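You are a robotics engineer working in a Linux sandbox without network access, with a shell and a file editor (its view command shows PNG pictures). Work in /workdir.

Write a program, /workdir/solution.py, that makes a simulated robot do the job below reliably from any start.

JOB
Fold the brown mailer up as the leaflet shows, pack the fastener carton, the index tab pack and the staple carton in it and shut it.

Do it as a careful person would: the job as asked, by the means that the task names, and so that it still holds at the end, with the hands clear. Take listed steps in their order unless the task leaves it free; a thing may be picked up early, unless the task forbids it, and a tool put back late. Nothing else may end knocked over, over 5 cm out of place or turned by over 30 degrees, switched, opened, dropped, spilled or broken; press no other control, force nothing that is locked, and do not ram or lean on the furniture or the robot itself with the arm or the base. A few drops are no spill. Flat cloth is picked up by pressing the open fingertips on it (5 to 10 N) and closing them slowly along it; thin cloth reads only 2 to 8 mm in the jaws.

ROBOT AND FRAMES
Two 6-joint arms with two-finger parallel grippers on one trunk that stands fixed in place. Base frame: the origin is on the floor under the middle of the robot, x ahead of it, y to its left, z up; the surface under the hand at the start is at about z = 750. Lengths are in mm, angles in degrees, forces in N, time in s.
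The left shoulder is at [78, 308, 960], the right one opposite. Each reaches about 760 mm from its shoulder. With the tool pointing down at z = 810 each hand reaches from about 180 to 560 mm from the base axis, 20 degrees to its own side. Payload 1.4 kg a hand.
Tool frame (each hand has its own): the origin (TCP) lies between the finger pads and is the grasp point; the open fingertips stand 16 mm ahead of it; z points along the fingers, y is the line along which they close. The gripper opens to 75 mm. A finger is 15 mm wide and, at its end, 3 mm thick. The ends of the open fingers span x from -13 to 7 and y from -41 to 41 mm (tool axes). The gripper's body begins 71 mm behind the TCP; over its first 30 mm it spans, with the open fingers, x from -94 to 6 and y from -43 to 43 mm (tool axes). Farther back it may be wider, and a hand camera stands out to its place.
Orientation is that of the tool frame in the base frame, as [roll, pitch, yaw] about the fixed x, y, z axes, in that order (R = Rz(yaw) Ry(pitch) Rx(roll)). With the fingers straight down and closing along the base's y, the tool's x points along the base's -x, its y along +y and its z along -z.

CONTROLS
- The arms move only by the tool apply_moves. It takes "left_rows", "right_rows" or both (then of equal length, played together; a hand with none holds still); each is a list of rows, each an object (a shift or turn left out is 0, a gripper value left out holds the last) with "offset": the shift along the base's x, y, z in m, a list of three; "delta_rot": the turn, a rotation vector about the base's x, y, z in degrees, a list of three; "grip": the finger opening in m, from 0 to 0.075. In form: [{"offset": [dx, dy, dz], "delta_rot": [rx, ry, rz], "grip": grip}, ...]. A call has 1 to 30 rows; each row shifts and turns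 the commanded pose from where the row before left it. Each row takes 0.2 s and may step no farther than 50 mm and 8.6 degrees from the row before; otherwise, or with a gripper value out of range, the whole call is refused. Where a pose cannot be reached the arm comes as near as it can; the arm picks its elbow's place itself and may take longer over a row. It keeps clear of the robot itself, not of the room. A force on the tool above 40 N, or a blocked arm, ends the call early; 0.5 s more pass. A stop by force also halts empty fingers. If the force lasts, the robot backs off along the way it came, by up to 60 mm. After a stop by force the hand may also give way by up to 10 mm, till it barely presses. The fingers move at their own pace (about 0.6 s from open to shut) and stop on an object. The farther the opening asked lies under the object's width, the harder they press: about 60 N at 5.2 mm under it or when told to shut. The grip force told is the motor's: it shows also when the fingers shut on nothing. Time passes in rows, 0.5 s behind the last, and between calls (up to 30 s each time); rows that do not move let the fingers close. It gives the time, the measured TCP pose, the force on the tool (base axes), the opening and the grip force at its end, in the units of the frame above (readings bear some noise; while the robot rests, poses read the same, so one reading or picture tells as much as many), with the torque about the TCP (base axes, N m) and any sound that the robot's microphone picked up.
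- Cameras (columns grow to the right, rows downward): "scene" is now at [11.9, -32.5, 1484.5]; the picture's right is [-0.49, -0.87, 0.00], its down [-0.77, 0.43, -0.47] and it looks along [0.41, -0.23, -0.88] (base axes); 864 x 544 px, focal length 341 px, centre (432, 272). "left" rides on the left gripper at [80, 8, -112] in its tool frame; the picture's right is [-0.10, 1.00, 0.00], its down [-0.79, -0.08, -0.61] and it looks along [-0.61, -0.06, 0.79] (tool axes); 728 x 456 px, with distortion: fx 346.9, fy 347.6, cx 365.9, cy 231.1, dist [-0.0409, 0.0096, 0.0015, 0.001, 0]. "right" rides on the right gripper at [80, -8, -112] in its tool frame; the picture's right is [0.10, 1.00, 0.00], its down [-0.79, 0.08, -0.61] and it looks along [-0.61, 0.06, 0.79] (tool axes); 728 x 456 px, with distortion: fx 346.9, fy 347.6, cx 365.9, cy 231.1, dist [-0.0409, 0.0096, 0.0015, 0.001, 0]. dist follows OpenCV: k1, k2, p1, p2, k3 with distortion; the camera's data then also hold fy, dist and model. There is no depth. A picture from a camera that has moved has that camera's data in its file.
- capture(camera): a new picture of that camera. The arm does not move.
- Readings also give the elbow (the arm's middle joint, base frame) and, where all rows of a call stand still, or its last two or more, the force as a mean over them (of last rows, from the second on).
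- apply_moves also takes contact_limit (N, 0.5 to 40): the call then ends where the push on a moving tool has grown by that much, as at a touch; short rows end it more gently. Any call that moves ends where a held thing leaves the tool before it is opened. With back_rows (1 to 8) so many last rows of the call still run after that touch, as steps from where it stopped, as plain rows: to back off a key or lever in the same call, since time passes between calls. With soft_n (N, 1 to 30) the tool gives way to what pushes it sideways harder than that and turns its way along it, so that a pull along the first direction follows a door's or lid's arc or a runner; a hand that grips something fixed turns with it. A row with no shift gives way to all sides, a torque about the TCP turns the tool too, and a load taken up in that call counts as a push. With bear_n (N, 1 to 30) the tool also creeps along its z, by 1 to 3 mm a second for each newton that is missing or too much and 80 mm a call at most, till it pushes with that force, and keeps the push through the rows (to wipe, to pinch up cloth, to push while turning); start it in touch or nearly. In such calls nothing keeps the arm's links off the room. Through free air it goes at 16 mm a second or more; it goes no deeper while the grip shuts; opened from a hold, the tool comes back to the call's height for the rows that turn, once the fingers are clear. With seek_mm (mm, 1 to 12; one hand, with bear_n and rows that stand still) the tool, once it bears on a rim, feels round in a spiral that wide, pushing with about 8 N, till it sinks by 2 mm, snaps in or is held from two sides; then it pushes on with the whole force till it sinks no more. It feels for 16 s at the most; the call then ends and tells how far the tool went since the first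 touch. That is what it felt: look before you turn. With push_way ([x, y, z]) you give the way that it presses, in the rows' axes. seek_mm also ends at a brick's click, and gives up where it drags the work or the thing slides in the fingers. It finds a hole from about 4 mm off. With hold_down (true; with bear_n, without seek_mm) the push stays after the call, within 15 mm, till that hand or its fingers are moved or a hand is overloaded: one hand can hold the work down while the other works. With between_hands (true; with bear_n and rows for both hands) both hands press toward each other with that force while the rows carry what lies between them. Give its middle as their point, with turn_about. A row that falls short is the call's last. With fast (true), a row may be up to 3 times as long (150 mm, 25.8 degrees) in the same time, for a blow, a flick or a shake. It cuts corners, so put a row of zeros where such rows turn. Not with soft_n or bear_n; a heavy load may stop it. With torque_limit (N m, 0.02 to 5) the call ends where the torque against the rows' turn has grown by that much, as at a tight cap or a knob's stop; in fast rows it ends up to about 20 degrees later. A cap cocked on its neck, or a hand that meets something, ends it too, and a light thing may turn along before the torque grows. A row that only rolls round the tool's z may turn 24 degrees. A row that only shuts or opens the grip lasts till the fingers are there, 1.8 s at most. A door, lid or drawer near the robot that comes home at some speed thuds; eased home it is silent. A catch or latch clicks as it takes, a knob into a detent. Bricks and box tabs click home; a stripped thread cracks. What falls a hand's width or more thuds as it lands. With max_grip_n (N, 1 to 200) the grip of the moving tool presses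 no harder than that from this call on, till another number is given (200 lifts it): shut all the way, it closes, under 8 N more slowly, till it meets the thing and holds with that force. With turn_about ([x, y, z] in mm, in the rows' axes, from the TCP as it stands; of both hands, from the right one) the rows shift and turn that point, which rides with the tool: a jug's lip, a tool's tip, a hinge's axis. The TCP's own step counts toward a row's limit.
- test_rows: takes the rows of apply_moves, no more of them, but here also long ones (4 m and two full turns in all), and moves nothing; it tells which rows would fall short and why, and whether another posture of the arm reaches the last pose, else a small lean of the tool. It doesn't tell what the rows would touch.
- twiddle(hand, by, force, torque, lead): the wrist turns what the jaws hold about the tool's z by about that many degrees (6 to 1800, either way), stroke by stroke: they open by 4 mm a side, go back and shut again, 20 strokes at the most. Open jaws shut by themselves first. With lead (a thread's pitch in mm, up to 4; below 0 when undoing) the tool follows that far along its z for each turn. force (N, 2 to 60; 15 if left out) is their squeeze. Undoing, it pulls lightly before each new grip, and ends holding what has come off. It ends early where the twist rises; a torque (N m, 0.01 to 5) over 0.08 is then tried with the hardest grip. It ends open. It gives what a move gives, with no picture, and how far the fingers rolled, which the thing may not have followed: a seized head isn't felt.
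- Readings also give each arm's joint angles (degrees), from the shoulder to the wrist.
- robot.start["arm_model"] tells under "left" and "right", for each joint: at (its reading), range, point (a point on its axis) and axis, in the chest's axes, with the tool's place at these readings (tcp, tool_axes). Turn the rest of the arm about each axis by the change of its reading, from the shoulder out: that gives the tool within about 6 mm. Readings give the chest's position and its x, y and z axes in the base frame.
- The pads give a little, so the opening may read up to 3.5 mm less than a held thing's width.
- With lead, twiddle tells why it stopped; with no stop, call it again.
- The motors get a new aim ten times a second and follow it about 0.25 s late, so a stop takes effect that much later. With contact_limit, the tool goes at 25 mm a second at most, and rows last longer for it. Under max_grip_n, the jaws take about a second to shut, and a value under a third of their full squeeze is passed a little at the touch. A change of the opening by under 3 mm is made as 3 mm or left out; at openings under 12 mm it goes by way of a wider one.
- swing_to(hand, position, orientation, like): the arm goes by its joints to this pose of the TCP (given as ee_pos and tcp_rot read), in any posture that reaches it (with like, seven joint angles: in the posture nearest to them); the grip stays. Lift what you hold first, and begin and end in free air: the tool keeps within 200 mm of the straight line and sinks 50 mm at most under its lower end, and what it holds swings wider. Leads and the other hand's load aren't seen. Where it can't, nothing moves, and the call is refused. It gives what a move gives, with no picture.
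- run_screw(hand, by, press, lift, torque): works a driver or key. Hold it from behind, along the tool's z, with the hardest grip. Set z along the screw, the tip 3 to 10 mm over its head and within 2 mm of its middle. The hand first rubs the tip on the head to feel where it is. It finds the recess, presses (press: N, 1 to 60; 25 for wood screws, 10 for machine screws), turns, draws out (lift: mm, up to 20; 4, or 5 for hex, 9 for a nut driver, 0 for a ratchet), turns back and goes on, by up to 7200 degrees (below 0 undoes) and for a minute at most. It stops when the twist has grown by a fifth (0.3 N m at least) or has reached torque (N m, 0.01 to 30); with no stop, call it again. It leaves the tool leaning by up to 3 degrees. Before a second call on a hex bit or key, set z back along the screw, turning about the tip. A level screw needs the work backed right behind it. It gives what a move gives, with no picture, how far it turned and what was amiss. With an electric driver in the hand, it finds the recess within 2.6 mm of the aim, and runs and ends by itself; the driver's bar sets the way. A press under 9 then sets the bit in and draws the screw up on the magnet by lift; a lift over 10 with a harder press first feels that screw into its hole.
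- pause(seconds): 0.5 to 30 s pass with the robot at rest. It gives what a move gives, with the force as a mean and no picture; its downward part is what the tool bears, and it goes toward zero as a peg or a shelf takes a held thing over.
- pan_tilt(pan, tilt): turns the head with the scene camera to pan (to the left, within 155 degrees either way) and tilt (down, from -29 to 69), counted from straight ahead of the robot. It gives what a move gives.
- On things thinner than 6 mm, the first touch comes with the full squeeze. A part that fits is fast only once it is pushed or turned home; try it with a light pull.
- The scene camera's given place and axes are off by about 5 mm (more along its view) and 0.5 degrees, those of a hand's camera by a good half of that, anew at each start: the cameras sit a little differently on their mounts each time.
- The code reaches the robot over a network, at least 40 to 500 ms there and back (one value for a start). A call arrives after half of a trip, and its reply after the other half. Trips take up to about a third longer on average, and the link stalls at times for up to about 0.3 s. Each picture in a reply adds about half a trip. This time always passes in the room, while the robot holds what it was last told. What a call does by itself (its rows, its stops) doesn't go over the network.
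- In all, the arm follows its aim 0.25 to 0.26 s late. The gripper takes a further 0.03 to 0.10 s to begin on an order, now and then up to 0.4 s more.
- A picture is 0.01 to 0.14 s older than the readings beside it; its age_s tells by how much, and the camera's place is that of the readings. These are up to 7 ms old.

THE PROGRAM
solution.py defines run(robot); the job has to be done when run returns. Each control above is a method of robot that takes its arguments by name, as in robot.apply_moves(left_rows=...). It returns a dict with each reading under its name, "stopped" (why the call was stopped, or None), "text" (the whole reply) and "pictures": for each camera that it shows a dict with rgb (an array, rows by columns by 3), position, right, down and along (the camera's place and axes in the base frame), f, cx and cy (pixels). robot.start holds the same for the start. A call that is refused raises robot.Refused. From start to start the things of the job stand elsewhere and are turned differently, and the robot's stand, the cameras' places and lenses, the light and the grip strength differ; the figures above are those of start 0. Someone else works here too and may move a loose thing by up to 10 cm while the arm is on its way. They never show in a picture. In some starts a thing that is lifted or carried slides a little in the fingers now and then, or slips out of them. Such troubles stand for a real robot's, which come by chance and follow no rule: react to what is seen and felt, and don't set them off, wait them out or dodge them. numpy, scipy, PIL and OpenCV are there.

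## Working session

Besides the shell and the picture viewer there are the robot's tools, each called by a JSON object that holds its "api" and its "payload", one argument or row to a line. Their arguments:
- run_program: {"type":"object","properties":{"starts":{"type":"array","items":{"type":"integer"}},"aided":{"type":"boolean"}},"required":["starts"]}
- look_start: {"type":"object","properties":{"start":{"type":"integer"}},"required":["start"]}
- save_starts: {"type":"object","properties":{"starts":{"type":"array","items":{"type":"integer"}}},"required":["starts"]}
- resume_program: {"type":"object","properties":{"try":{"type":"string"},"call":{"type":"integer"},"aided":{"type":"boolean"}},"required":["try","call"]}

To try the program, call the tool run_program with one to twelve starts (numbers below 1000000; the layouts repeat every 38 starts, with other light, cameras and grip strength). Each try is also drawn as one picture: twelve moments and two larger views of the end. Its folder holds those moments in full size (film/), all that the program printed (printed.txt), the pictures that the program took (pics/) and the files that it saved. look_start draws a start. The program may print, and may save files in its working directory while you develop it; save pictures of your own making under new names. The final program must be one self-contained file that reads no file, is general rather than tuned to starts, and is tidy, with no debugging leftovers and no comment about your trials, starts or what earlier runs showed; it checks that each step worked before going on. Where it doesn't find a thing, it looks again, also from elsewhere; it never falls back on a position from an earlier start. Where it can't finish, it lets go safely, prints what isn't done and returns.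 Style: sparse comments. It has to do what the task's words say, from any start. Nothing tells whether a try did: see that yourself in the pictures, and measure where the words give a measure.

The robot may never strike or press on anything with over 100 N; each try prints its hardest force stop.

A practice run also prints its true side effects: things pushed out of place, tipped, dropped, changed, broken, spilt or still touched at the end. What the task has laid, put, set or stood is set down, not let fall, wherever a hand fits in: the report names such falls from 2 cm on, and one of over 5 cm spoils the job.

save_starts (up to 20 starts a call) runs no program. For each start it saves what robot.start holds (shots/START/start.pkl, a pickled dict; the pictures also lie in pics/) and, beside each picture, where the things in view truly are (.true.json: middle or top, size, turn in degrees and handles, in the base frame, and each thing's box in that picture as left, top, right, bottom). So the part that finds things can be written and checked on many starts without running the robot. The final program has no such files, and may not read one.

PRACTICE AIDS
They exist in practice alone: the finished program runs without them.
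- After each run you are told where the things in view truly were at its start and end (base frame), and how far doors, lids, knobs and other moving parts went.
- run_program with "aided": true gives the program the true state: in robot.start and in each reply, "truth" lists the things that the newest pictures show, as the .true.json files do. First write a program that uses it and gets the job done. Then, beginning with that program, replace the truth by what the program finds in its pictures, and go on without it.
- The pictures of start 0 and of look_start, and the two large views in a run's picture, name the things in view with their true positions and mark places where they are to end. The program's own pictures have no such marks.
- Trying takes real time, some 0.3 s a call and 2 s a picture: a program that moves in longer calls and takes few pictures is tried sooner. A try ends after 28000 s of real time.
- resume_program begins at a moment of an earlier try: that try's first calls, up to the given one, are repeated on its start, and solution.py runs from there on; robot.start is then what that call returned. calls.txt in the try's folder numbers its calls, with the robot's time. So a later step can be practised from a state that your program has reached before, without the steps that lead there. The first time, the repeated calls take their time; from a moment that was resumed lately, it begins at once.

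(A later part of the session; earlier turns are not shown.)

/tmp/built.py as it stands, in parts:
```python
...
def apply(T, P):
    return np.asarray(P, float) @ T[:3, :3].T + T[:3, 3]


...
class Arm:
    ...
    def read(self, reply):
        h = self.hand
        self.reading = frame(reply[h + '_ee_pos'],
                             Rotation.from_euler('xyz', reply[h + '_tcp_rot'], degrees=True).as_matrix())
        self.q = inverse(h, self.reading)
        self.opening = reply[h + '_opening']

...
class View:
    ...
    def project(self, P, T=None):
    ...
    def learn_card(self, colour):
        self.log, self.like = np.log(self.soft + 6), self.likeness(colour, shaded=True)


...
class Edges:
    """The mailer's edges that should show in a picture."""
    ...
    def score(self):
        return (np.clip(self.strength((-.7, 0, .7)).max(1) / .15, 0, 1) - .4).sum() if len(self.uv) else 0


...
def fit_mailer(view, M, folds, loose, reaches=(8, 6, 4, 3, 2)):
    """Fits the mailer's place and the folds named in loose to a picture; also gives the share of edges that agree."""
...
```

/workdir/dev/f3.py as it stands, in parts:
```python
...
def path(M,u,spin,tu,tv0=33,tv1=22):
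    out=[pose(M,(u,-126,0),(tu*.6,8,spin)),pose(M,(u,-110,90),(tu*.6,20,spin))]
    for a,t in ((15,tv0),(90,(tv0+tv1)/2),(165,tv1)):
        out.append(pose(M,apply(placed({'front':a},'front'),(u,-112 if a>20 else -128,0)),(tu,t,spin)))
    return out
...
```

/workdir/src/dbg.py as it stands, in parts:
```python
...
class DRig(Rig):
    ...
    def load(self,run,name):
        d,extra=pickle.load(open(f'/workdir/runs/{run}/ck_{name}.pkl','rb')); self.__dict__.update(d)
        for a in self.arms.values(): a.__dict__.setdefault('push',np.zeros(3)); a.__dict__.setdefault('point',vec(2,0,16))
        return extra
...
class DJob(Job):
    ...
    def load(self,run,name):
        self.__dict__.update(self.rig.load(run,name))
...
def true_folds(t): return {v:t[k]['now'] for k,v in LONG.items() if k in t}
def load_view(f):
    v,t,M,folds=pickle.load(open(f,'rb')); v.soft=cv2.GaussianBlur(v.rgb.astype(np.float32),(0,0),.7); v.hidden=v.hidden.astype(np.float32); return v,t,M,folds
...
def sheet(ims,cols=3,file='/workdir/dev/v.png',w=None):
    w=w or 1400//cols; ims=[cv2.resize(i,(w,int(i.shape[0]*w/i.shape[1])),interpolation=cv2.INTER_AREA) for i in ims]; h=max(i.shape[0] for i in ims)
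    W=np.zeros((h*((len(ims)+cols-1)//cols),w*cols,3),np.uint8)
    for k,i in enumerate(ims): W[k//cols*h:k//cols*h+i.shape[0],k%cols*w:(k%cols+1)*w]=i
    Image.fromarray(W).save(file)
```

```bash
cd /workdir; for s in 70 64; do echo "== $s"; awk '/checkpoint s2/{f=1} /checkpoint s3/{f=0} f' runs/062_start$s/out.txt | sed -E 's/ (rfe|lfe)=[-0-9.]+//g; s/M=[-0-9,]+ -?[0-9]+ t0//; s/ R\[.*//; s/  +/ /g' | cut -c1-120 | sed -n '19,200p' | grep -E "ear [0-9]|wedged|flat" | head -34; done;  for s in 65 67; do echo "== $s right"; awk '/checkpoint s5/{f=1} /checkpoint s6/{f=0} f' runs/062_start$s/out.txt | sed -E 's/ (rfe|lfe|lbe|F)=[-0-9.]+//g; s/M=[-0-9,]+ -?[0-9]+ t0//; s/ L\[[^R]*/ /; s/  +/ /g' | cut -c1-120 | grep -E "ear [0-9]|wedged|flat"; done
```

```text
== 70
#135 324s wedged 2.5: B=12.4 lbe=38.8 L[-125.1 105.7 9. ]o0
#137 326s ear 20 -1.1 -15.3: B=12.8 lbe=54.5 L[-114.6 100.9 32.2]o0
#138 327s ear 33 -0.7 -16.1: B=13.4 lbe=61.1 L[-111.4 95.6 38.4]o0
#139 328s ear 46 -0.5 -12.9: B=13.7 lbe=65.9 L[-109.8 91.5 42.7]o0
#140 329s ear 59 -0.8 -17.7: B=14.0 lbe=80.8 L[-101.1 85.8 53.4]o0
#141 330s ear 72 -0.9 -13.6: B=13.5 lbe=88.1 L[-95.4 84.4 54.8]o0
#142 331s ear 85 -1.3 -13.5: B=11.5 lbe=72.4 L[-85.2 83.5 59.7]o0
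#143 332s ear 98 -1.6 -12.5: B=11.5 lbe=45.3 L[-74.2 84.5 61.2]o0
#144 333s ear 111 -1.0 -7.0: B=11.5 lbe=45.3 L[-69.2 85.4 55.3]o0
#145 334s ear 124 -0.6 -4.0: B=11.5 lbe=45.3 L[-61.9 86.4 51.1]o0
#147 344s flat left back ear: B=11.5 lbe=45.3 L[-52.7 87.3 23.5]o0
#166 385s wedged 2.5: B=11.8 lbe=45.2 L[-125.8 105.9 9.2]o0
#168 387s ear 20 -1.1 -16.1: B=11.9 lbe=54.9 L[-114.3 100.4 32.2]o0
#169 388s ear 33 -0.7 -15.8: B=12.0 lbe=61.3 L[-111.6 95.2 37.6]o0
#170 389s ear 46 -0.5 -15.2: B=12.4 lbe=69.7 L[-108.2 90.6 43.6]o0
#171 390s ear 59 -0.9 -20.2: B=12.5 lbe=83.7 L[-99.6 84.4 54.8]o0
#172 391s ear 72 -1.1 -16.6: B=12.3 L[-93. 84.8 57.1]o0
#173 392s ear 85 -1.2 -12.7: B=12.1 lbe=97.2 L[-85.8 85.2 58.2]o0
#174 393s ear 98 -1.6 -13.1: B=10.8 lbe=50.1 L[-73.7 86.3 61.1]o0
#175 394s ear 111 -1.1 -7.5: B=10.8 lbe=49.2 L[-68.2 87. 56.5]o0
#176 395s ear 124 -0.7 -4.2: B=10.8 lbe=49.2 L[-61.5 87.3 50.9]o0
#178 405s flat left back ear: B=10.8 lbe=49.1 L[-53.5 88.3 21.6]o0
#198 447s wedged 2.5: B=11.2 lbe=49.1 L[-126.6 106.2 8.6]o0
#200 449s ear 20 -0.8 -10.8: B=11.2 lbe=49.7 L[-118.5 100.2 27.5]o0
#201 450s ear 33 -0.5 -11.3: B=11.3 lbe=57.2 L[-114.9 94.8 33.8]o0
#202 451s ear 46 -0.4 -12.3: B=12.2 lbe=65.7 L[-110.4 90. 41.1]o0
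#203 452s ear 59 -0.7 -15.7: B=12.4 lbe=79.5 L[-102.8 86.7 51.5]o0
#204 453s ear 72 -0.7 -11.3: B=12.4 lbe=86.2 L[-97.5 85.4 53.8]o0
#205 454s ear 85 -0.8 -8.7: B=12.1 lbe=95.0 L[-89.7 85.5 54.7]o0
#206 455s ear 98 -0.6 -4.7: B=12.0 lbe=102.6 L[-83. 85.5 54.5]o0
#207 456s ear 111 -0.5 -3.8: B=11.5 lbe=113.5 L[-73.4 86. 52.5]o0
#208 457s ear 124 -0.2 -1.3: B=11.4 lbe=122.6 L[-67.1 86.8 47.1]o0
#210 467s flat left back ear: B=9.1 lbe=153.1 L[-51.6 88.3 25.3]o0
== 64
#152 333s wedged 2.5: B=11.8 lbe=41.8 L[-125.9 104.3 11.6]o0
#154 335s ear 20 -0.8 -12.7: B=12.4 lbe=51.0 L[-117. 100.9 29.6]o0
#155 336s ear 33 -0.6 -15.5: B=12.6 lbe=60.7 L[-112. 93.8 37.2]o0
#156 337s ear 46 -0.6 -18.2: B=12.9 lbe=73.5 L[-106.4 89.4 45.9]o0
#157 338s ear 59 -0.7 -15.2: B=13.7 lbe=79.6 L[-103.3 85.2 51.4]o0
#158 339s ear 72 -0.9 -12.5: B=13.6 lbe=88.2 L[-96.4 84.5 54.4]o0
#159 340s ear 85 -0.9 -8.6: B=13.0 lbe=96.1 L[-89.9 83. 55.9]o0
#160 341s ear 98 -1.1 -8.2: B=11.8 lbe=106.4 L[-79. 83.8 57.4]o0
#161 342s ear 111 -0.7 -4.5: B=11.0 lbe=114.1 L[-72. 85.1 54.9]o0
#162 342s ear 124 -0.5 -2.7: B=10.9 lbe=124.4 L[-63.1 84.7 50.6]o0
#164 352s flat left back ear: B=9.2 lbe=155.5 L[-49.3 87.8 25.9]o0
== 65 right
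#186 436s wedged 2.5: R[142.8 103.6 1.9]o0
#189 440s ear 20 1.3 6.6: rbe=14.9 R[138. 103.2 16. ]o0
#190 441s ear 33 1.6 3.3: rbe=29.2 R[133. 100.5 28.7]o0
#191 442s ear 46 1.7 1.6: B=10.7 rbe=43.8 R[125.1 98.8 37.6]o0
#192 443s ear 59 1.3 -6.7: B=11.4 rbe=65.6 R[106.1 86.2 38.9]o0
#193 444s ear 72 0.8 -6.9: B=12.5 rbe=77.7 R[98.5 84. 41.6]o0
#194 445s ear 85 0.3 -5.7: B=12.6 R[91.9 82.5 42.6]o0
#195 446s ear 98 -0.1 -4.7: B=12.6 rbe=101.0 R[84.6 82.1 42. ]o0
#196 447s ear 111 -0.5 -4.6: B=12.4 rbe=114.0 R[76.8 81.1 40. ]o0
#197 448s ear 124 -0.7 -5.3: B=12.1 rbe=128.0 R[69.4 82.2 35.3]o0
#199 458s flat right back ear: B=10.6 rbe=162.8 R[55. 86.3 19.4]o0
== 67 right
#191 415s wedged 2.5: R[142.1 104. 1.1]o0
#193 418s ear 20 0.4 4.5: M=370,-229,752 -92 t1 rbe=16.1 R[134.8 104.1 18.9]o0
#194 418s ear 33 0.6 1.7: rbe=30.1 R[130.4 100.1 30.4]o0
#195 419s ear 46 0.7 2.1: B=16.8 rbe=40.7 R[124.8 97.5 37.8]o0
#196 420s ear 59 0.6 -2.6: B=16.5 rbe=58.2 R[112.2 90.9 43.2]o0
#197 421s ear 72 0.2 -5.1: B=16.7 rbe=72.0 R[101.2 85.6 45.8]o0
#198 422s ear 85 0.0 -2.5: B=16.7 rbe=81.0 R[94.9 83. 45.7]o0
#199 423s ear 98 -0.2 -1.9: B=16.5 rbe=93.3 R[87. 82.2 45.8]o0
#200 424s ear 111 -0.4 -3.4: B=15.7 rbe=108.8 R[77.1 82.5 43.8]o0
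#201 425s ear 124 -0.4 -2.9: B=14.5 rbe=120.4 R[69.7 81.7 40.1]o0
#203 435s flat right back ear: B=12.7 rbe=159.7 R[52.7 86.6 21.2]o0
```

```bash
cd /workdir; f() { awk "/checkpoint $2/{f=1} /checkpoint $3/{f=0} f" runs/062_start$1/out.txt | sed -E 's/ (lbe|B)=[-0-9.]+//g; s/  +/ /g' | cut -c1-${W:-170} | grep -v "^TB"; }; echo 69; f 69 s3 s4 | head -34 | sed -E 's/ rfe=[-0-9.]+//'; echo 75; f 75 s4 s5 | sed -E 's/ lfe=[-0-9.]+//' | head -17;  f 75 s4 s5 | grep -E "right front ear=" | cut -c1-170; echo 71; f 71 s2 s3 | head -12
```

```text
69
== checkpoint s3 at call 128
#131 308s located [ 394.6 -235.7] -50.7 base=9.6 back=9.8 front=90.7 0.91: M=400,-232,761 -50 t10 lfe=-30.5 
#137 318s pinched front: M=404,-229,761 -51 t9 lfe=-30.5 R[ 33.4 -46.7 63.1]o2
#141 324s located [ 390.2 -229.1] -84.3 back=9.3 front=89.0 0.80: M=394,-226,751 -84 t0 lfe=-30.5 R[ 35.9 -58.2 42.9]o2
#144 332s ear -45 0.1 1.0: M=394,-226,751 -84 t0 lfe=-7.0 L[-111.6 -89. 46.6]o0 R[ 38. -61.1 42.8]o2
#145 333s ear -27 -0.2 -3.3: M=394,-226,751 -84 t0 lfe=8.4 L[-119.1 -75.3 45.8]o0 R[ 38. -61.1 42.8]o2
#146 334s ear -9 -0.5 -8.2: M=394,-226,751 -84 t0 lfe=21.2 L[-125. -60.7 45.4]o0 R[ 38. -61.1 42.8]o2
#147 335s ear 10 -0.4 -7.2: M=394,-226,751 -84 t0 lfe=29.7 L[-126.4 -50.2 45.6]o0 R[ 38. -61.1 42.8]o2
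#148 336s ear 28 -0.4 -6.5: M=396,-227,751 -85 t0 lfe=37.9 L[-123.2 -42.6 45.9]o0 R[ 38. -61.1 42.6]o2
#149 337s ear 46 -0.4 -4.9: M=396,-227,751 -85 t0 lfe=52.8 L[-118.4 -29.5 45. ]o0 R[ 38. -61.1 42.6]o2
#150 338s ear 64 -0.5 -5.1: M=396,-227,751 -85 t0 lfe=67.7 L[-108.2 -21.1 44.9]o0 R[ 38. -61.1 42.6]o2
#151 339s ear 82 -0.3 -2.5: M=396,-227,751 -85 t0 lfe=82.1 L[-98.6 -15.7 44.9]o0 R[ 38. -61.1 42.6]o2
#152 340s ear 100 -0.2 -1.8: M=396,-227,751 -85 t0 lfe=101.8 L[-85.6 -15.8 45.4]o0 R[ 38. -61.1 42.6]o2
#153 342s ear 119 -0.2 -2.6: M=396,-227,751 -85 t0 lfe=122.0 L[-72.5 -20.5 45.3]o0 R[ 38. -61.1 42.6]o2
#155 352s flat left front ear: M=396,-227,751 -85 t0 lfe=157.4 L[-52.9 -36.8 44.1]o0 R[ 37.9 -61.3 42.6]o2
#159 361s located [ 391.9 -229.5] -85.4 back=9.3 front=88.9 left front ear=80.0 0.80: M=396,-227,751 -85 t0 lfe=93.5 R[ 38. -61.2 42.6]o2
Trouble with the left front ear: the left front ear is not folded far enough.
#160 361s trouble: M=396,-227,751 -85 t0 lfe=93.5 R[ 38.3 -61.1 42.6]o2
#165 371s located [ 391.4 -230. ] -85.4 left front ear=78.8 0.88: M=397,-227,761 -85 t9 lfe=93.5 
#166 371s located [ 391.7 -229.8] -85.4 base=9.3 back=9.3 front=88.0 0.90: M=397,-227,761 -85 t9 lfe=93.5 
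#172 384s pinched front: M=400,-226,761 -85 t9 F=87.5 lfe=93.5 R[ 32.6 -49.8 63.6]o2
#176 389s located [ 390.5 -232.5] -84.9 back=9.5 front=85.9 0.80: M=394,-230,751 -84 t0 F=87.3 lfe=93.5 R[ 34.1 -60.3 43.7]o2
#179 397s ear -45 -0.9 -8.4: M=394,-230,751 -84 t0 F=87.1 lfe=93.5 L[-119.2 -84.7 31.4]o0 R[ 33.5 -63.3 43.6]o2
#180 398s ear -27 -0.8 -10.0: M=394,-230,751 -84 t0 F=87.1 lfe=93.5 L[-126.8 -73.2 32.9]o0 R[ 33.5 -63.3 43.6]o2
#181 399s ear -9 -0.7 -12.3: M=394,-230,751 -84 t0 F=87.1 lfe=93.5 L[-129.9 -59.1 37.4]o0 R[ 33.5 -63.3 43.6]o2
#182 400s ear 10 -0.8 -15.6: M=394,-230,751 -84 t0 F=87.0 lfe=93.5 L[-127.2 -44. 45.2]o0 R[ 33.5 -63.3 43.6]o2
#183 402s ear 28 -1.0 -15.1: M=394,-230,751 -84 t0 F=87.0 lfe=93.5 L[-122.1 -32.8 48.5]o0 R[ 33.5 -63.3 43.6]o2
#184 403s ear 46 -1.1 -13.6: M=394,-230,751 -84 t0 F=87.0 lfe=93.5 L[-114.8 -23.1 50.4]o0 R[ 33.5 -63.3 43.9]o2
#185 404s ear 64 -1.0 -9.9: M=394,-230,751 -84 t0 F=87.0 lfe=93.5 L[-106.3 -16.8 50.5]o0 R[ 33.5 -63.3 43.9]o2
#186 405s ear 82 -1.0 -8.8: M=394,-230,752 -84 t0 F=87.0 lfe=93.5 L[-92.4 -17.2 50.3]o0 R[ 33.5 -63.3 43.9]o2
#187 406s ear 100 -0.7 -6.1: M=394,-230,751 -84 t0 F=87.0 lfe=107.8 L[-81.1 -17.4 49.7]o0 R[ 33.5 -63.3 43.9]o2
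#188 407s ear 119 -0.5 -5.3: M=394,-230,751 -84 t0 F=87.0 lfe=125.5 L[-69.5 -23.2 47.8]o0 R[ 33.5 -63.3 43.9]o2
#190 418s flat left front ear: M=394,-230,751 -84 t0 F=86.9 lfe=157.7 L[-51.7 -39.9 45.3]o0 R[ 33.5 -63.5 43.9]o2
#194 427s located [ 389.8 -232.8] -84.5 back=9.5 front=85.7 left front ear=77.9 0.78: M=394,-230,751 -84 t0 F=86.9 lfe=94.5 R[ 33.6 -63.4 43.9]o2
75
== checkpoint s4 at call 220
#224 477s located [ 389.7 -230.6] -85.7 base=9.9 back=9.8 front=87.0 0.89: M=389,-229,761 -85 t9 rfe=-27.7 
#230 490s pinched front: M=388,-229,761 -85 t9 F=87.8 rfe=-27.7 L[-49.4 -51.7 63.4]o2
#234 495s located [ 391.8 -226.9] -92.3 back=9.6 front=85.2 0.61: M=389,-225,752 -92 t0 F=87.7 rfe=-27.7 L[-53. -60.9 42.1]o2
#237 501s ear -45 -0.4 -8.1: M=389,-225,752 -92 t0 F=87.8 rfe=-21.5 L[-48.6 -63.7 42. ]o2 R[117.6 -84. 36. ]o0
#238 502s ear -27 -0.5 -9.3: M=389,-225,752 -92 t0 F=87.8 rfe=-9.5 L[-48.6 -63.7 42. ]o2 R[126. -74.3 36.2]o0
#239 503s ear -9 -0.5 -7.6: M=389,-225,751 -92 t0 F=87.9 rfe=2.4 L[-48.6 -63.7 42. ]o2 R[130. -64.4 36.5]o0
#240 504s ear 10 -0.5 -6.0: M=389,-225,751 -92 t0 F=87.9 rfe=16.1 L[-48.6 -63.7 42. ]o2 R[130.5 -53.1 38.8]o0
#241 505s ear 28 -0.3 -3.4: M=389,-225,751 -92 t0 F=87.9 rfe=30.9 L[-48.6 -63.7 42. ]o2 R[126.9 -43.4 39.1]o0
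#242 506s ear 46 -0.1 -0.6: M=389,-225,752 -92 t0 F=87.9 rfe=46.9 L[-48.6 -63.7 42. ]o2 R[121.4 -35.2 41.1]o0
#243 508s ear 64 -0.3 -2.6: M=390,-225,751 -92 t0 F=87.9 rfe=69.3 L[-48.6 -63.7 42. ]o2 R[109.6 -26.6 42.8]o0
#244 509s ear 82 -0.3 -2.7: M=390,-225,751 -92 t0 F=88.0 L[-48.6 -63.7 42. ]o2 R[ 97.7 -23.2 42.4]o0
#245 510s ear 100 -0.4 -4.2: M=390,-225,752 -92 t0 F=88.0 rfe=109.3 L[-48.6 -63.7 42. ]o2 R[ 83.9 -22.2 41.5]o0
#246 511s ear 119 -0.3 -3.4: M=390,-225,752 -92 t0 F=88.0 rfe=125.3 L[-48.6 -63.6 42. ]o2 R[ 71.6 -23.1 43.1]o0
#248 521s flat right front ear: M=390,-225,752 -92 t0 F=87.9 rfe=162.0 L[-48.6 -63.7 41.9]o2 R[ 55.7 -41. 40.5]o0
#252 528s located [ 392. -226.6] -92.3 back=9.7 front=85.4 right front ear=-27.1 0.56: M=390,-225,752 -92 t0 F=88.0 rfe=96.4 L[-48.6 -63.5 42. ]o2
Trouble with the right front ear: the right front ear is not folded far enough.
#252 528s located [ 392. -226.6] -92.3 back=9.7 front=85.4 right front ear=-27.1 0.56: M=390,-225,752 -92 t0 F=88.0 rfe=96.4 L[-48.6 -63.5 42. ]o2
#258 540s located [ 382. -222.3] -93.1 right front ear=-31.0 0.82: M=381,-221,762 -93 t10 F=86.1 rfe=96.3 
#287 591s located [ 384.9 -230. ] -93.1 back=9.8 front=81.3 right front ear=-4.9 0.59: M=383,-228,752 -93 t0 F=84.3 rfe=98.1 L[-52.1 -64. 43. ]o2
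#293 603s located [ 381.6 -225.1] -94.2 right front ear=-22.4 0.82: M=380,-223,762 -94 t10 F=83.9 rfe=98.0 
#322 654s located [ 384.8 -229.9] -93.3 back=9.8 front=79.1 right front ear=-14.3 0.59: M=383,-228,752 -93 t0 F=81.6 rfe=98.7 L[-49.3 -66.6 43.2]o2
#328 666s located [ 380.2 -223.1] -95.2 right front ear=-17.9 0.85: M=379,-221,762 -95 t10 F=81.4 rfe=98.6 
#357 718s located [ 381.5 -230.7] -93.3 back=9.7 front=77.0 right front ear=101.2 0.59: M=379,-229,752 -93 t0 F=79.3 rfe=100.2 L[-53.6 -67.5 40.1]o2
71
== checkpoint s2 at call 98
#100 247s pinned right: M=397,-229,751 -53 t0 rfe=-27.2 R[47. 25. 0.3]o0
#101 247s located [ 393.6 -231.3] -53.2 back=9.5 front=89.8 0.85: M=397,-229,751 -53 t0 rfe=-27.2 R[47. 25. 0.3]o0
#106 258s wedged 2.5: M=397,-229,751 -53 t0 rfe=-27.2 L[-158.6 99. -2.1]o0 R[47.8 25.6 0.1]o0
 !! 107 stops so far: 1, the hardest at 40 N stopped in row 1 (left hand): the force on the tool passed its limit at 40 N (the readings are from after the stop); the comm
Trouble with the left back ear: stopped in row 1 (left hand): the force on the tool passed its limit at 40 N (the readings are from after the stop); the commanded pose is
#108 259s trouble: M=400,-236,751 -54 t0 rfe=-27.2 L[-145.8 100.8 -0.6]o0 R[50.6 26.5 3. ]o0
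 !! 109 stops so far: 1, the hardest at 40 N
 !! 110 stops so far: 1, the hardest at 40 N
 !! 111 stops so far: 1, the hardest at 40 N
 !! 112 stops so far: 1, the hardest at 40 N
 !! 113 stops so far: 1, the hardest at 40 N
```

```bash
cd /workdir; cat > /tmp/a.py <<'E'
import sys; sys.path.insert(0,'/workdir/src')
from dbg import *
ims=[]
for r,n,name in (('062_start75',252,'right front ear'),('062_start75',258,'right front ear'),('062_start69',159,'left front ear')):
    v,t,M,folds=load_view(f'runs/{r}/v_{n:03d}_located_scene.pkl')
    _,e=pickle.load(open(f'runs/{r}/ck_s2.pkl','rb')); v.learn_card(e['card'])
    M,f,sh=fit_mailer(v,M,{**folds,name:95},('back','front','base'))
    c=v.project(apply(M,(0,0,20))).astype(int)
    ims.append(cv2.resize(v.rgb[c[1]-75:c[1]+65,c[0]-90:c[0]+90],None,fx=4,fy=4,interpolation=cv2.INTER_CUBIC))
    print(name,[(a,round(Edges(v,M,{**f,name:a},[name]).score(),1),len(Edges(v,M,{**f,name:a},[name]).uv)) for a in range(-36,125,12)])
sheet(ims,3,w=600)
E
python3 /tmp/a.py
```

```text
right front ear [(-36, np.float32(15.2), 44), (-24, np.float32(9.4), 32), (-12, np.float32(12.6), 30), (0, np.float32(11.6), 30), (12, np.float32(3.3), 27), (24, np.float32(1.2), 25), (36, np.float32(3.6), 12), (48, np.float32(1.4), 5), (60, np.float32(1.1), 22), (72, np.float32(1.4), 26), (84, np.float32(6.6), 28), (96, np.float32(13.9), 28), (108, np.float32(10.4), 29), (120, np.float32(7.0), 29)]
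right front ear [(-36, np.float32(13.7), 44), (-24, np.float32(10.0), 32), (-12, np.float32(8.5), 32), (0, np.float32(7.0), 31), (12, np.float32(1.4), 30), (24, np.float32(-0.8), 29), (36, np.float32(5.3), 37), (48, np.float32(2.6), 11), (60, np.float32(0.4), 8), (72, np.float32(3.5), 22), (84, np.float32(3.7), 25), (96, np.float32(9.8), 25), (108, np.float32(9.3), 25), (120, np.float32(4.5), 24)]
left front ear [(-36, np.float32(1.0), 37), (-24, np.float32(-1.4), 30), (-12, np.float32(6.7), 32), (0, np.float32(4.2), 32), (12, np.float32(-1.3), 32), (24, np.float32(-2.1), 32), (36, np.float32(6.7), 44), (48, np.float32(12.2), 45), (60, np.float32(11.3), 44), (72, np.float32(15.5), 43), (84, np.float32(18.6), 41), (96, np.float32(17.2), 36), (108, np.float32(5.8), 15), (120, 0, 0)]
```

View /workdir/dev/v.png

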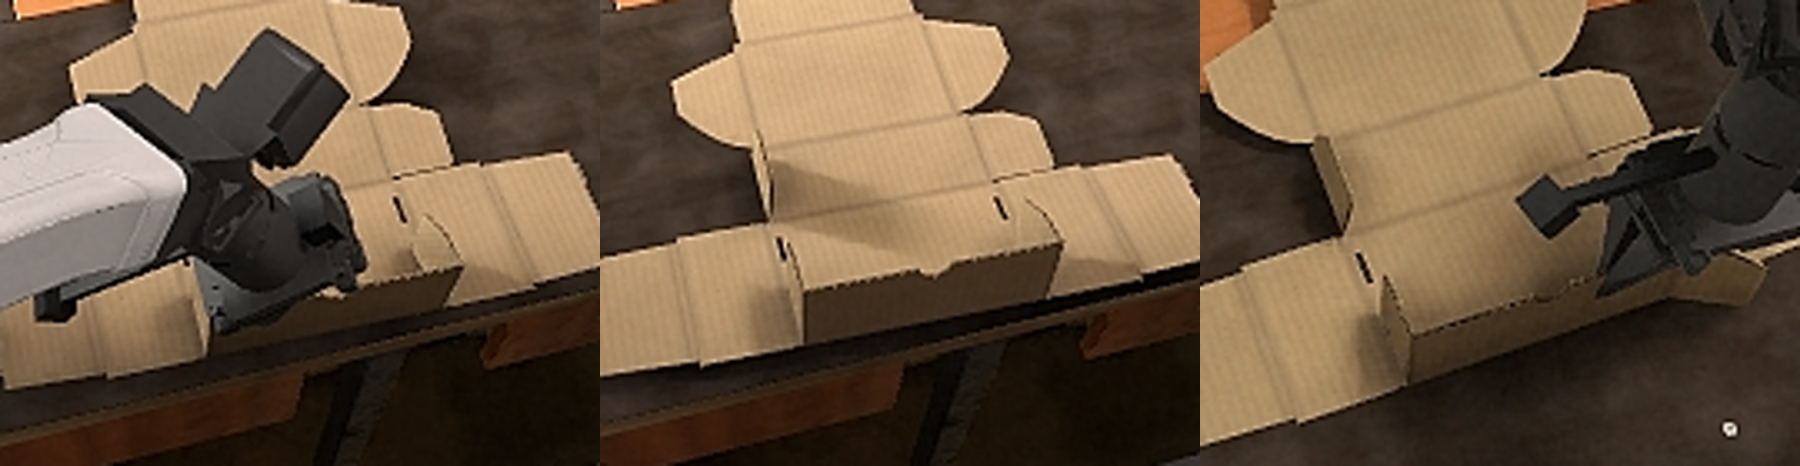

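```bash
cd /workdir; cat > /tmp/a.py <<'E'
import sys,glob,re; sys.path.insert(0,'/workdir/src')
from dbg import *
from multiprocessing import Pool
def one(r):
    out=[]
    try: _,e=pickle.load(open(f'{r}/ck_s2.pkl','rb'))
    except: return out
    lines=open(r+'/out.txt').read().split('\n')
    last={}
    for l in lines:
        for k,vv in re.findall(r' (lfe|rfe|lbe|rbe|lw|rw|T)=([-0-9.]+)',l.split(':')[-1] if l.startswith('#') else ''): last[k]=float(vv)
        m=re.match(r'#(\d+) \d+s located .*? (?:back=\S+ front=\S+|lid=\S+) ((?:left|right) (?:front ear|back ear|wing)|flap)=(\S+) [0-9.]+:',l)
        if not m: continue
        n,name=int(m[1]),m[2]
        v,t,M,folds=load_view(f'{r}/v_{n:03d}_located_scene.pkl'); v.learn_card(e['card'])
        if name=='flap' and folds['left wing']>50: continue
        tr=true_folds(t).get(name)
        M,f,sh=fit_mailer(v,M,folds,('back','front') if 'ear' in name else ('lid',))
        A=np.arange(-39,125,3); S=np.array([Edges(v,M,{**f,name:a},[name]).score() for a in A])
        least=52 if name=='flap' else 70
        out.append((name,r[-14:],n,tr,float(m[3]),S[A>=least].max(),A[A>=least][S[A>=least].argmax()],S[A<least].max(),A[S[A<least].argmax()]))
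    return out
R=sorted(glob.glob('runs/06[12]_start*'))
res=sum(Pool(6).map(one,R),[])
for name in sorted({r[0] for r in res}):
    print(name)
    for ok in (1,0):
        print('  good' if ok else '  BAD ',' '.join(f'{r[5]:.0f}/{r[7]:.0f}' + ('' if r[3] is not None else '?') for r in res if r[0]==name and ((r[3] if r[3] is not None else r[4])>(52 if name=='flap' else 75))==ok))
E
nproc; python3 /tmp/a.py
```

```text
2
flap
  good 48/16? 49/18? 46/14? 49/21? 23/0? 48/22? 36/12? 49/18? 49/19? 46/16? 49/17? 49/25? 19/0?
  BAD  
left back ear
  good 14/0 25/6 24/0 25/10 24/7 11/0 27/9 11/0 23/0 20/0 22/3 25/8 26/7 26/11 25/2 22/1 26/0 24/0 24/6 26/9 25/12 26/9 25/6
  BAD  11/0 11/0 14/3 14/6 11/7 11/27 8/25 11/24 13/27 13/27 12/27 8/24 11/27 15/27 8/26 9/27
left front ear
  good 21/12 18/10 14/7 21/16 21/14 11/4 21/8 17/12 18/14 22/11 23/12 22/14 20/14 22/16 16/10 21/16 12/7 20/15 19/15 18/15 21/17 20/17 22/15 23/17 22/19 22/13 23/15
  BAD  4/13
left wing
  good 14/2? 28/20? 27/16? 28/19? 28/18? 29/15? 28/17? 28/12? 23/14? 22/10? 28/17? 23/18? 29/18?
  BAD  
right back ear
  good 24/8 21/7 6/-2 25/7 25/9 25/8 25/7 10/-6 25/8 24/4 25/9 25/9 25/9 21/5 24/8 25/7 25/9 21/4 25/8 26/9 24/10 25/9 25/9 25/10
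  BAD  
right front ear
  good 14/8 13/9 9/10 13/11 12/6 17/10 15/8 17/7 15/9 17/8 15/6 17/8 17/7 17/15 17/9 17/15 16/10 16/13 17/9 16/10 18/14 16/16 17/10 17/16 14/17 15/17 16/17 19/15
  BAD  
right wing
  good 18/7? 15/6? 16/6? 17/4? 13/0? 12/-0? 14/3? 16/3? 13/-5? 11/-0? 16/6? 15/5? 14/4? 16/6? 16/5? 17/6? 16/5? 15/4? 14/2? 13/0? 15/4? 5/-8? 14/1? 11/-2? 10/-1? 11/-1? 17/5? 12/-3?
  BAD  1/3? 1/3? 0/5?
```

```bash
cd /workdir; ls runs/062_start71 | head -20; sed -n 100,110p runs/062_start71/calls.txt | cut -c1-400; grep -m2 "40 N" runs/062_start71/out.txt | cut -c1-500;  grep -B12 -m1 "40 N\|41 N" runs/062_start64/out.txt | cut -c1-330
```

```text
calls.txt
ck_s1.pkl
ck_s2.pkl
ck_s3.pkl
ck_s4.pkl
ck_s5.pkl
ck_s6.pkl
film
film.png
out.txt
pics
printed.txt
solution.py
v_085_peeled_scene.jpg
v_085_peeled_scene.pkl
v_098_located_scene.jpg
v_098_located_scene.pkl
v_101_located_scene.jpg
v_101_located_scene.pkl
v_108_trouble_scene.jpg
100 247.4 s apply_moves
101 247.5 s capture
102 252.3 s apply_moves
103 253.8 s apply_moves
104 255.0 s apply_moves
105 256.4 s apply_moves
106 258.0 s apply_moves
107 259.1 s apply_moves
108 259.2 s capture
109 261.4 s apply_moves
110 262.8 s apply_moves
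   !! 107 stops so far: 1, the hardest at 40 N stopped in row 1 (left hand): the force on the tool passed its limit at 40 N (the readings are from after the stop); the commanded pose is now the measured one
Trouble with the left back ear: stopped in row 1 (left hand): the force on the tool passed its limit at 40 N (the readings are from after the stop); the commanded pose is now the measured one.
#317 635s deep: M=381,-248,751 -88 t0 F=88.4 B=86.9 rfe=94.4 rbe=103.2 lt=97.9 li=54.1  L[-79.4   0.1  27.2]o38 R[85.9 34.5 36.2]o2
   !! 318 left hand out of reach, approached as far as the arm can: row 1 (row 1: the arm would meet the other arm; short by 17.0 mm and 3.0 degrees)
#320 639s squeezed: M=381,-249,751 -88 t0 F=88.4 B=86.9 rfe=94.3 rbe=103.6 lt=79.1  L[-80.   -4.9  25.9]o18 R[86.6 34.3 36.2]o2
#323 643s squeezed: M=381,-250,751 -88 t0 B=86.9 rfe=94.3 rbe=103.7 lt=71.8 li=108.4  L[-83.7  -4.8  25.6]o9 R[87.7 34.3 36.2]o2
   !! 325 left hand out of reach, approached as far as the arm can: row 3 (row 3: the arm would meet the other arm; short by 5.0 mm and 1.0 degrees) heard: click, click
   !! 326 left hand out of reach, approached as far as the arm can: row 1 (row 1: the arm would meet the other arm; short by 13.0 mm and 2.0 degrees)
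== checkpoint s7 at call 326
   !! 327 left hand out of reach, approached as far as the arm can: row 1 (row 1: the arm would meet the other arm; short by 33.0 mm and 4.0 degrees)
TB send:107 < play:60 < move:115 < hold_wall:346 < fold_right_side:632 < wrapped:65
Trouble with the right side: a pose was out of reach.
#328 648s trouble: M=381,-250,751 -88 t0 B=86.9 rfe=94.3 rbe=103.7 lt=83.1 li=96.2  L[-86.8   6.3   8.1]o17 R[87.6 34.3 36.2]o2
   !! 329 left hand out of reach, approached as far as the arm can: row 6 (row 6: the arm would meet the other arm; short by 13.0 mm and 2.0 degrees)
   !! 330 stops so far: 1, the hardest at 41 N stopped in row 13 (left hand): the force on the tool passed its limit at 41 N (the readings are from after the stop); the commanded pose is now the measured one
```

```bash
cd /workdir; f() { awk "/checkpoint $2/{f=1} /checkpoint $3/{f=0} f" runs/062_start$1/out.txt | sed -E 's/ (lbe|lfe|rbe|rfe)=(8[89]|9[0-7])\.[0-9]//g; s/  +/ /g' | cut -c1-${W:-190} | grep -v "^TB\|stops so far: 1, the hardest at 4. N$"; }; for s in 71 73 72 65; do echo == $s; f $s s6 s7 | grep -E "front [0-9]|tilted|wedged|upright|rolling|deep|squeezed|pressed|Trouble|!!" | head -13; done
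```

```text
== 71
#297 602s front 87.3: M=379,-222,751 -92 t0 F=87.0 B=54.8 rbe=98.2 L[-57.3 -65.2 34. ]o2 R[87.2 54.3 48.1]o2
#298 604s front 89.0: M=379,-223,751 -92 t0 B=54.9 rbe=98.6 L[-55.9 -64.4 33.4]o2 R[88.2 54.5 47.7]o2
#313 628s tilted: M=398,-222,759 -95 t4 ro=4.5 L[-252.7 4.2 21.6]o0 R[91.3 31.4 38.1]o2
#315 632s wedged: M=405,-223,752 -93 t0 B=91.8 lo=5.7 lt=2.8 li=2.4 L[-227.8 -10.6 -1.5]o0 R[88.7 27.7 36.6]o2
#318 640s upright: M=406,-223,751 -94 t0 B=91.9 lo=85.4 lt=9.0 li=8.6 lw=-4.2 L[-92.6 -1. 110.5]o0 R[88.8 29.1 36.5]o2
#321 643s rolling -0.4 -3.9: M=406,-223,751 -94 t0 B=91.7 lt=19.5 li=72.1 lw=-3.3 L[-76.3 -0.9 63.8]o62 R[88.8 29.4 36.6]o2
#323 644s rolling -0.8 -10.5: M=406,-223,751 -94 t0 lt=19.4 li=103.3 lw=-2.6 L[-81.6 -2.1 46. ]o56 R[88.7 29.3 36.9]o2
#325 646s rolling -0.6 -12.1: M=406,-223,751 -94 t0 lt=17.7 li=125.3 L[-83.4 -2.1 34.6]o46 R[88.6 29.4 37. ]o2
#326 648s deep: M=406,-223,751 -94 t0 lt=17.0 li=137.5 L[-79. -8.2 9.9]o37 R[88.6 29.6 37. ]o2
 !! 327 stops so far: 1, the hardest at 40 N stopped in row 7 (left hand): the held thing left the tool; the commanded pose is now the measured one
#330 654s squeezed: M=407,-223,751 -94 t0 lt=58.0 li=121.5 L[-88.9 -7.6 9.5]o8 R[88.2 30. 36.9]o2
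#333 660s pressed 3 0: M=409,-223,751 -95 t0 lt=63.3 li=116.4 L[-90.4 -47.2 79.2]o10 R[89.4 30.4 36.9]o2
#334 663s pressed 14 0: M=409,-223,751 -95 t0 lt=65.5 li=114.3 L[-91.2 -48.3 76.8]o10 R[89.4 30.5 36.9]o2
== 73
#327 677s front 89.3: M=385,-225,751 -94 t0 B=55.2 L[-54.8 -60.4 37.5]o2 R[88.8 53.2 47.5]o2
#342 702s tilted: M=414,-217,757 -105 t3 B=69.5 rbe=85.9 ro=3.2 L[-255.5 -0.5 13.7]o0 R[91.9 28.5 37.2]o2
#344 706s wedged: M=418,-226,751 -105 t0 B=71.4 lo=3.9 lt=2.1 li=1.7 L[-246.7 2.9 -1.8]o0 R[87.4 30.9 35.1]o2
#347 714s upright: M=407,-234,751 -98 t0 B=71.9 lo=81.5 lt=29.9 li=6.9 L[-84.5 -1.7 116.8]o0 R[89.1 33.4 35.1]o2
#350 718s rolling 0.0 0.2: M=402,-236,751 -95 t0 B=71.8 lt=66.6 li=17.2 L[-77.8 -0.6 67.9]o63 R[88.8 33.4 35.1]o2
#352 720s rolling 0.2 2.7: M=402,-236,751 -95 t0 B=71.8 lt=58.5 li=43.8 L[-76.6 -1.9 58.2]o56 R[88.7 33.5 35.1]o2
#354 721s rolling 0.3 2.4: M=403,-236,751 -95 t0 B=71.8 lt=48.8 li=77.5 L[-76.6 2.2 47.9]o46 R[88.8 33.5 35.1]o2
#355 723s deep: M=403,-236,752 -95 t0 B=71.8 lt=40.3 li=96.9 L[-75.4 3.2 41.4]o38 R[88.5 33.4 34.9]o2
#358 727s squeezed: M=403,-236,752 -95 t1 B=72.4 lt=36.4 li=115.1 L[-81.9 3.3 42.1]o23 R[89.1 33.5 34.9]o2
#361 732s squeezed: M=404,-236,752 -95 t0 B=72.4 lt=34.5 li=115.1 L[-81.6 4.7 45.5]o23 R[88.8 33.8 34.9]o2
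#364 737s squeezed: M=404,-236,752 -95 t0 B=72.6 lt=33.8 li=115.0 L[-81.8 6. 47.8]o22 R[88.7 33.9 35.1]o2
#367 742s squeezed: M=404,-236,752 -95 t0 B=72.8 rbe=98.0 lt=33.1 li=114.9 L[-82.6 6.8 50. ]o21 R[88.3 34.1 35.1]o2
Trouble with the back wall and the left side: the tabs of the left wall do not click home.
== 72
#246 543s front 88.6: M=355,-234,752 -95 t1 B=55.9 L[-51.4 -61.4 42.9]o3 R[88.7 52.8 45.4]o2
#261 569s tilted: M=360,-242,758 -90 t4 B=91.9 rbe=102.4 ro=4.3 L[-255.5 -3.2 12.7]o0 R[88.8 28.8 34. ]o2
#263 573s wedged: M=361,-243,751 -89 t0 B=92.4 rbe=103.2 lo=5.3 lt=2.7 li=2.3 L[-231.4 -3.7 -0.8]o0 R[85.8 29.3 33.3]o2
#266 581s upright: M=363,-249,751 -89 t0 B=92.4 rbe=105.1 lo=78.7 lt=7.7 li=7.5 lw=-3.7 L[-101.1 -3.8 107.7]o0 R[90.7 30.3 32.9]o2
#269 585s rolling 0.6 5.8: M=363,-249,751 -89 t0 B=91.8 rbe=105.3 lt=17.5 li=60.2 lw=-4.1 L[-76.5 0.5 73.4]o62 R[90.6 30.8 33.2]o2
#271 587s rolling 0.6 -0.8: M=363,-249,751 -89 t0 rbe=105.3 lt=17.5 li=99.1 lw=-2.7 L[-77.6 -0.9 54.9]o57 R[90.7 31.1 33.3]o2
#273 588s rolling 0.4 -3.4: M=363,-249,751 -89 t0 rbe=105.2 lt=16.2 li=123.5 lw=-2.2 L[-79.6 -1.1 42.8]o46 R[90.5 31.2 33.4]o2
#274 591s deep: M=363,-249,751 -89 t0 rbe=105.1 lt=13.8 li=137.4 L[-72.2 -5.3 12.1]o37 R[90.3 31.3 33.4]o2
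#277 596s squeezed: M=363,-248,751 -89 t0 rbe=104.9 lt=56.9 li=122.6 L[-85.4 -6.3 10.4]o8 R[89.7 31.5 33.5]o2
#280 602s pressed 3 0: M=363,-248,751 -90 t0 rbe=104.7 lt=58.8 li=120.7 L[-87.1 -48.7 80.3]o9 R[89.8 31.7 33.4]o2
#281 605s pressed 14 0: M=363,-248,751 -90 t0 rbe=104.7 lt=60.6 li=119.0 L[-87.9 -49.2 78.6]o9 R[89.8 31.7 33.4]o2
#282 608s pressed 14 0: M=363,-248,751 -90 t0 rbe=104.6 lt=66.3 li=105.8 L[-85.5 -48.3 77.7]o17 R[89.7 31.7 33.3]o2
#283 610s pressed 19 0: M=364,-248,751 -90 t0 rbe=104.5 lt=76.1 li=104.2 L[-89.3 -49.3 74.7]o9 R[90.2 31.8 33.4]o2
== 65
#236 547s front 93.0: M=378,-233,751 -93 t0 F=92.4 B=57.5 rfe=99.2 L[-52. -58.4 37.7]o2 R[88.6 53.6 46.1]o2
#237 549s front 88.1: M=378,-233,751 -93 t0 F=87.5 B=57.6 rfe=99.1 L[-52.9 -60.4 38.5]o2 R[88.7 53.7 46.2]o2
#254 579s tilted: M=393,-236,759 -91 t4 F=87.4 B=86.8 rfe=99.0 rbe=98.4 ro=4.4 L[-254.8 -0.8 14.3]o0 R[89.7 33.8 39.1]o2
#256 583s wedged: M=393,-236,751 -91 t0 B=87.1 rfe=99.0 rbe=98.4 lo=5.2 lt=2.5 li=2.2 L[-230.1 -1.7 0.4]o0 R[88. 32.8 38. ]o2
#259 591s upright: M=391,-237,751 -90 t0 B=87.2 rfe=99.0 rbe=99.6 lt=6.0 li=5.3 L[-87. -1. 113.7]o0 R[88.2 32.9 37.8]o2
#262 596s rolling -0.1 -1.2: M=385,-241,751 -86 t0 B=87.3 rfe=98.9 rbe=103.4 lo=82.4 lt=84.9 li=11.6 L[-81.4 -1.9 66.4]o62 R[88.3 33.3 37.8]o2
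#264 597s rolling 0.1 2.2: M=385,-241,751 -86 t0 B=87.4 rfe=98.9 rbe=103.4 lo=79.9 li=13.7 L[-84.7 -2.6 60.6]o56 R[88.3 33.3 37.7]o2
#269 602s rolling 2.4 12.0: M=386,-241,753 -86 t1 rfe=98.9 lbe=111.9 rbe=103.4 lo=86.9 lt=83.6 li=23.4 L[-75.4 1.4 59.4]o46 R[88.2 33.6 37.6]o2
#270 606s deep: M=386,-241,753 -86 t1 lfe=102.9 rfe=98.9 lbe=112.3 rbe=103.3 lt=54.9 li=66.9 L[-73.5 3.2 54.5]o38 R[88.2 33.8 37.5]o2
 !! 271 stopped in row 7 (left hand): the held thing left the tool; the commanded pose is now the measured one
#274 612s squeezed: M=392,-239,752 -89 t0 B=87.8 rfe=98.9 rbe=100.8 lt=77.9 li=102.5 L[-87.5 2. 14. ]o9 R[88.8 34. 37.4]o2
 !! 276 heard: click, click
```

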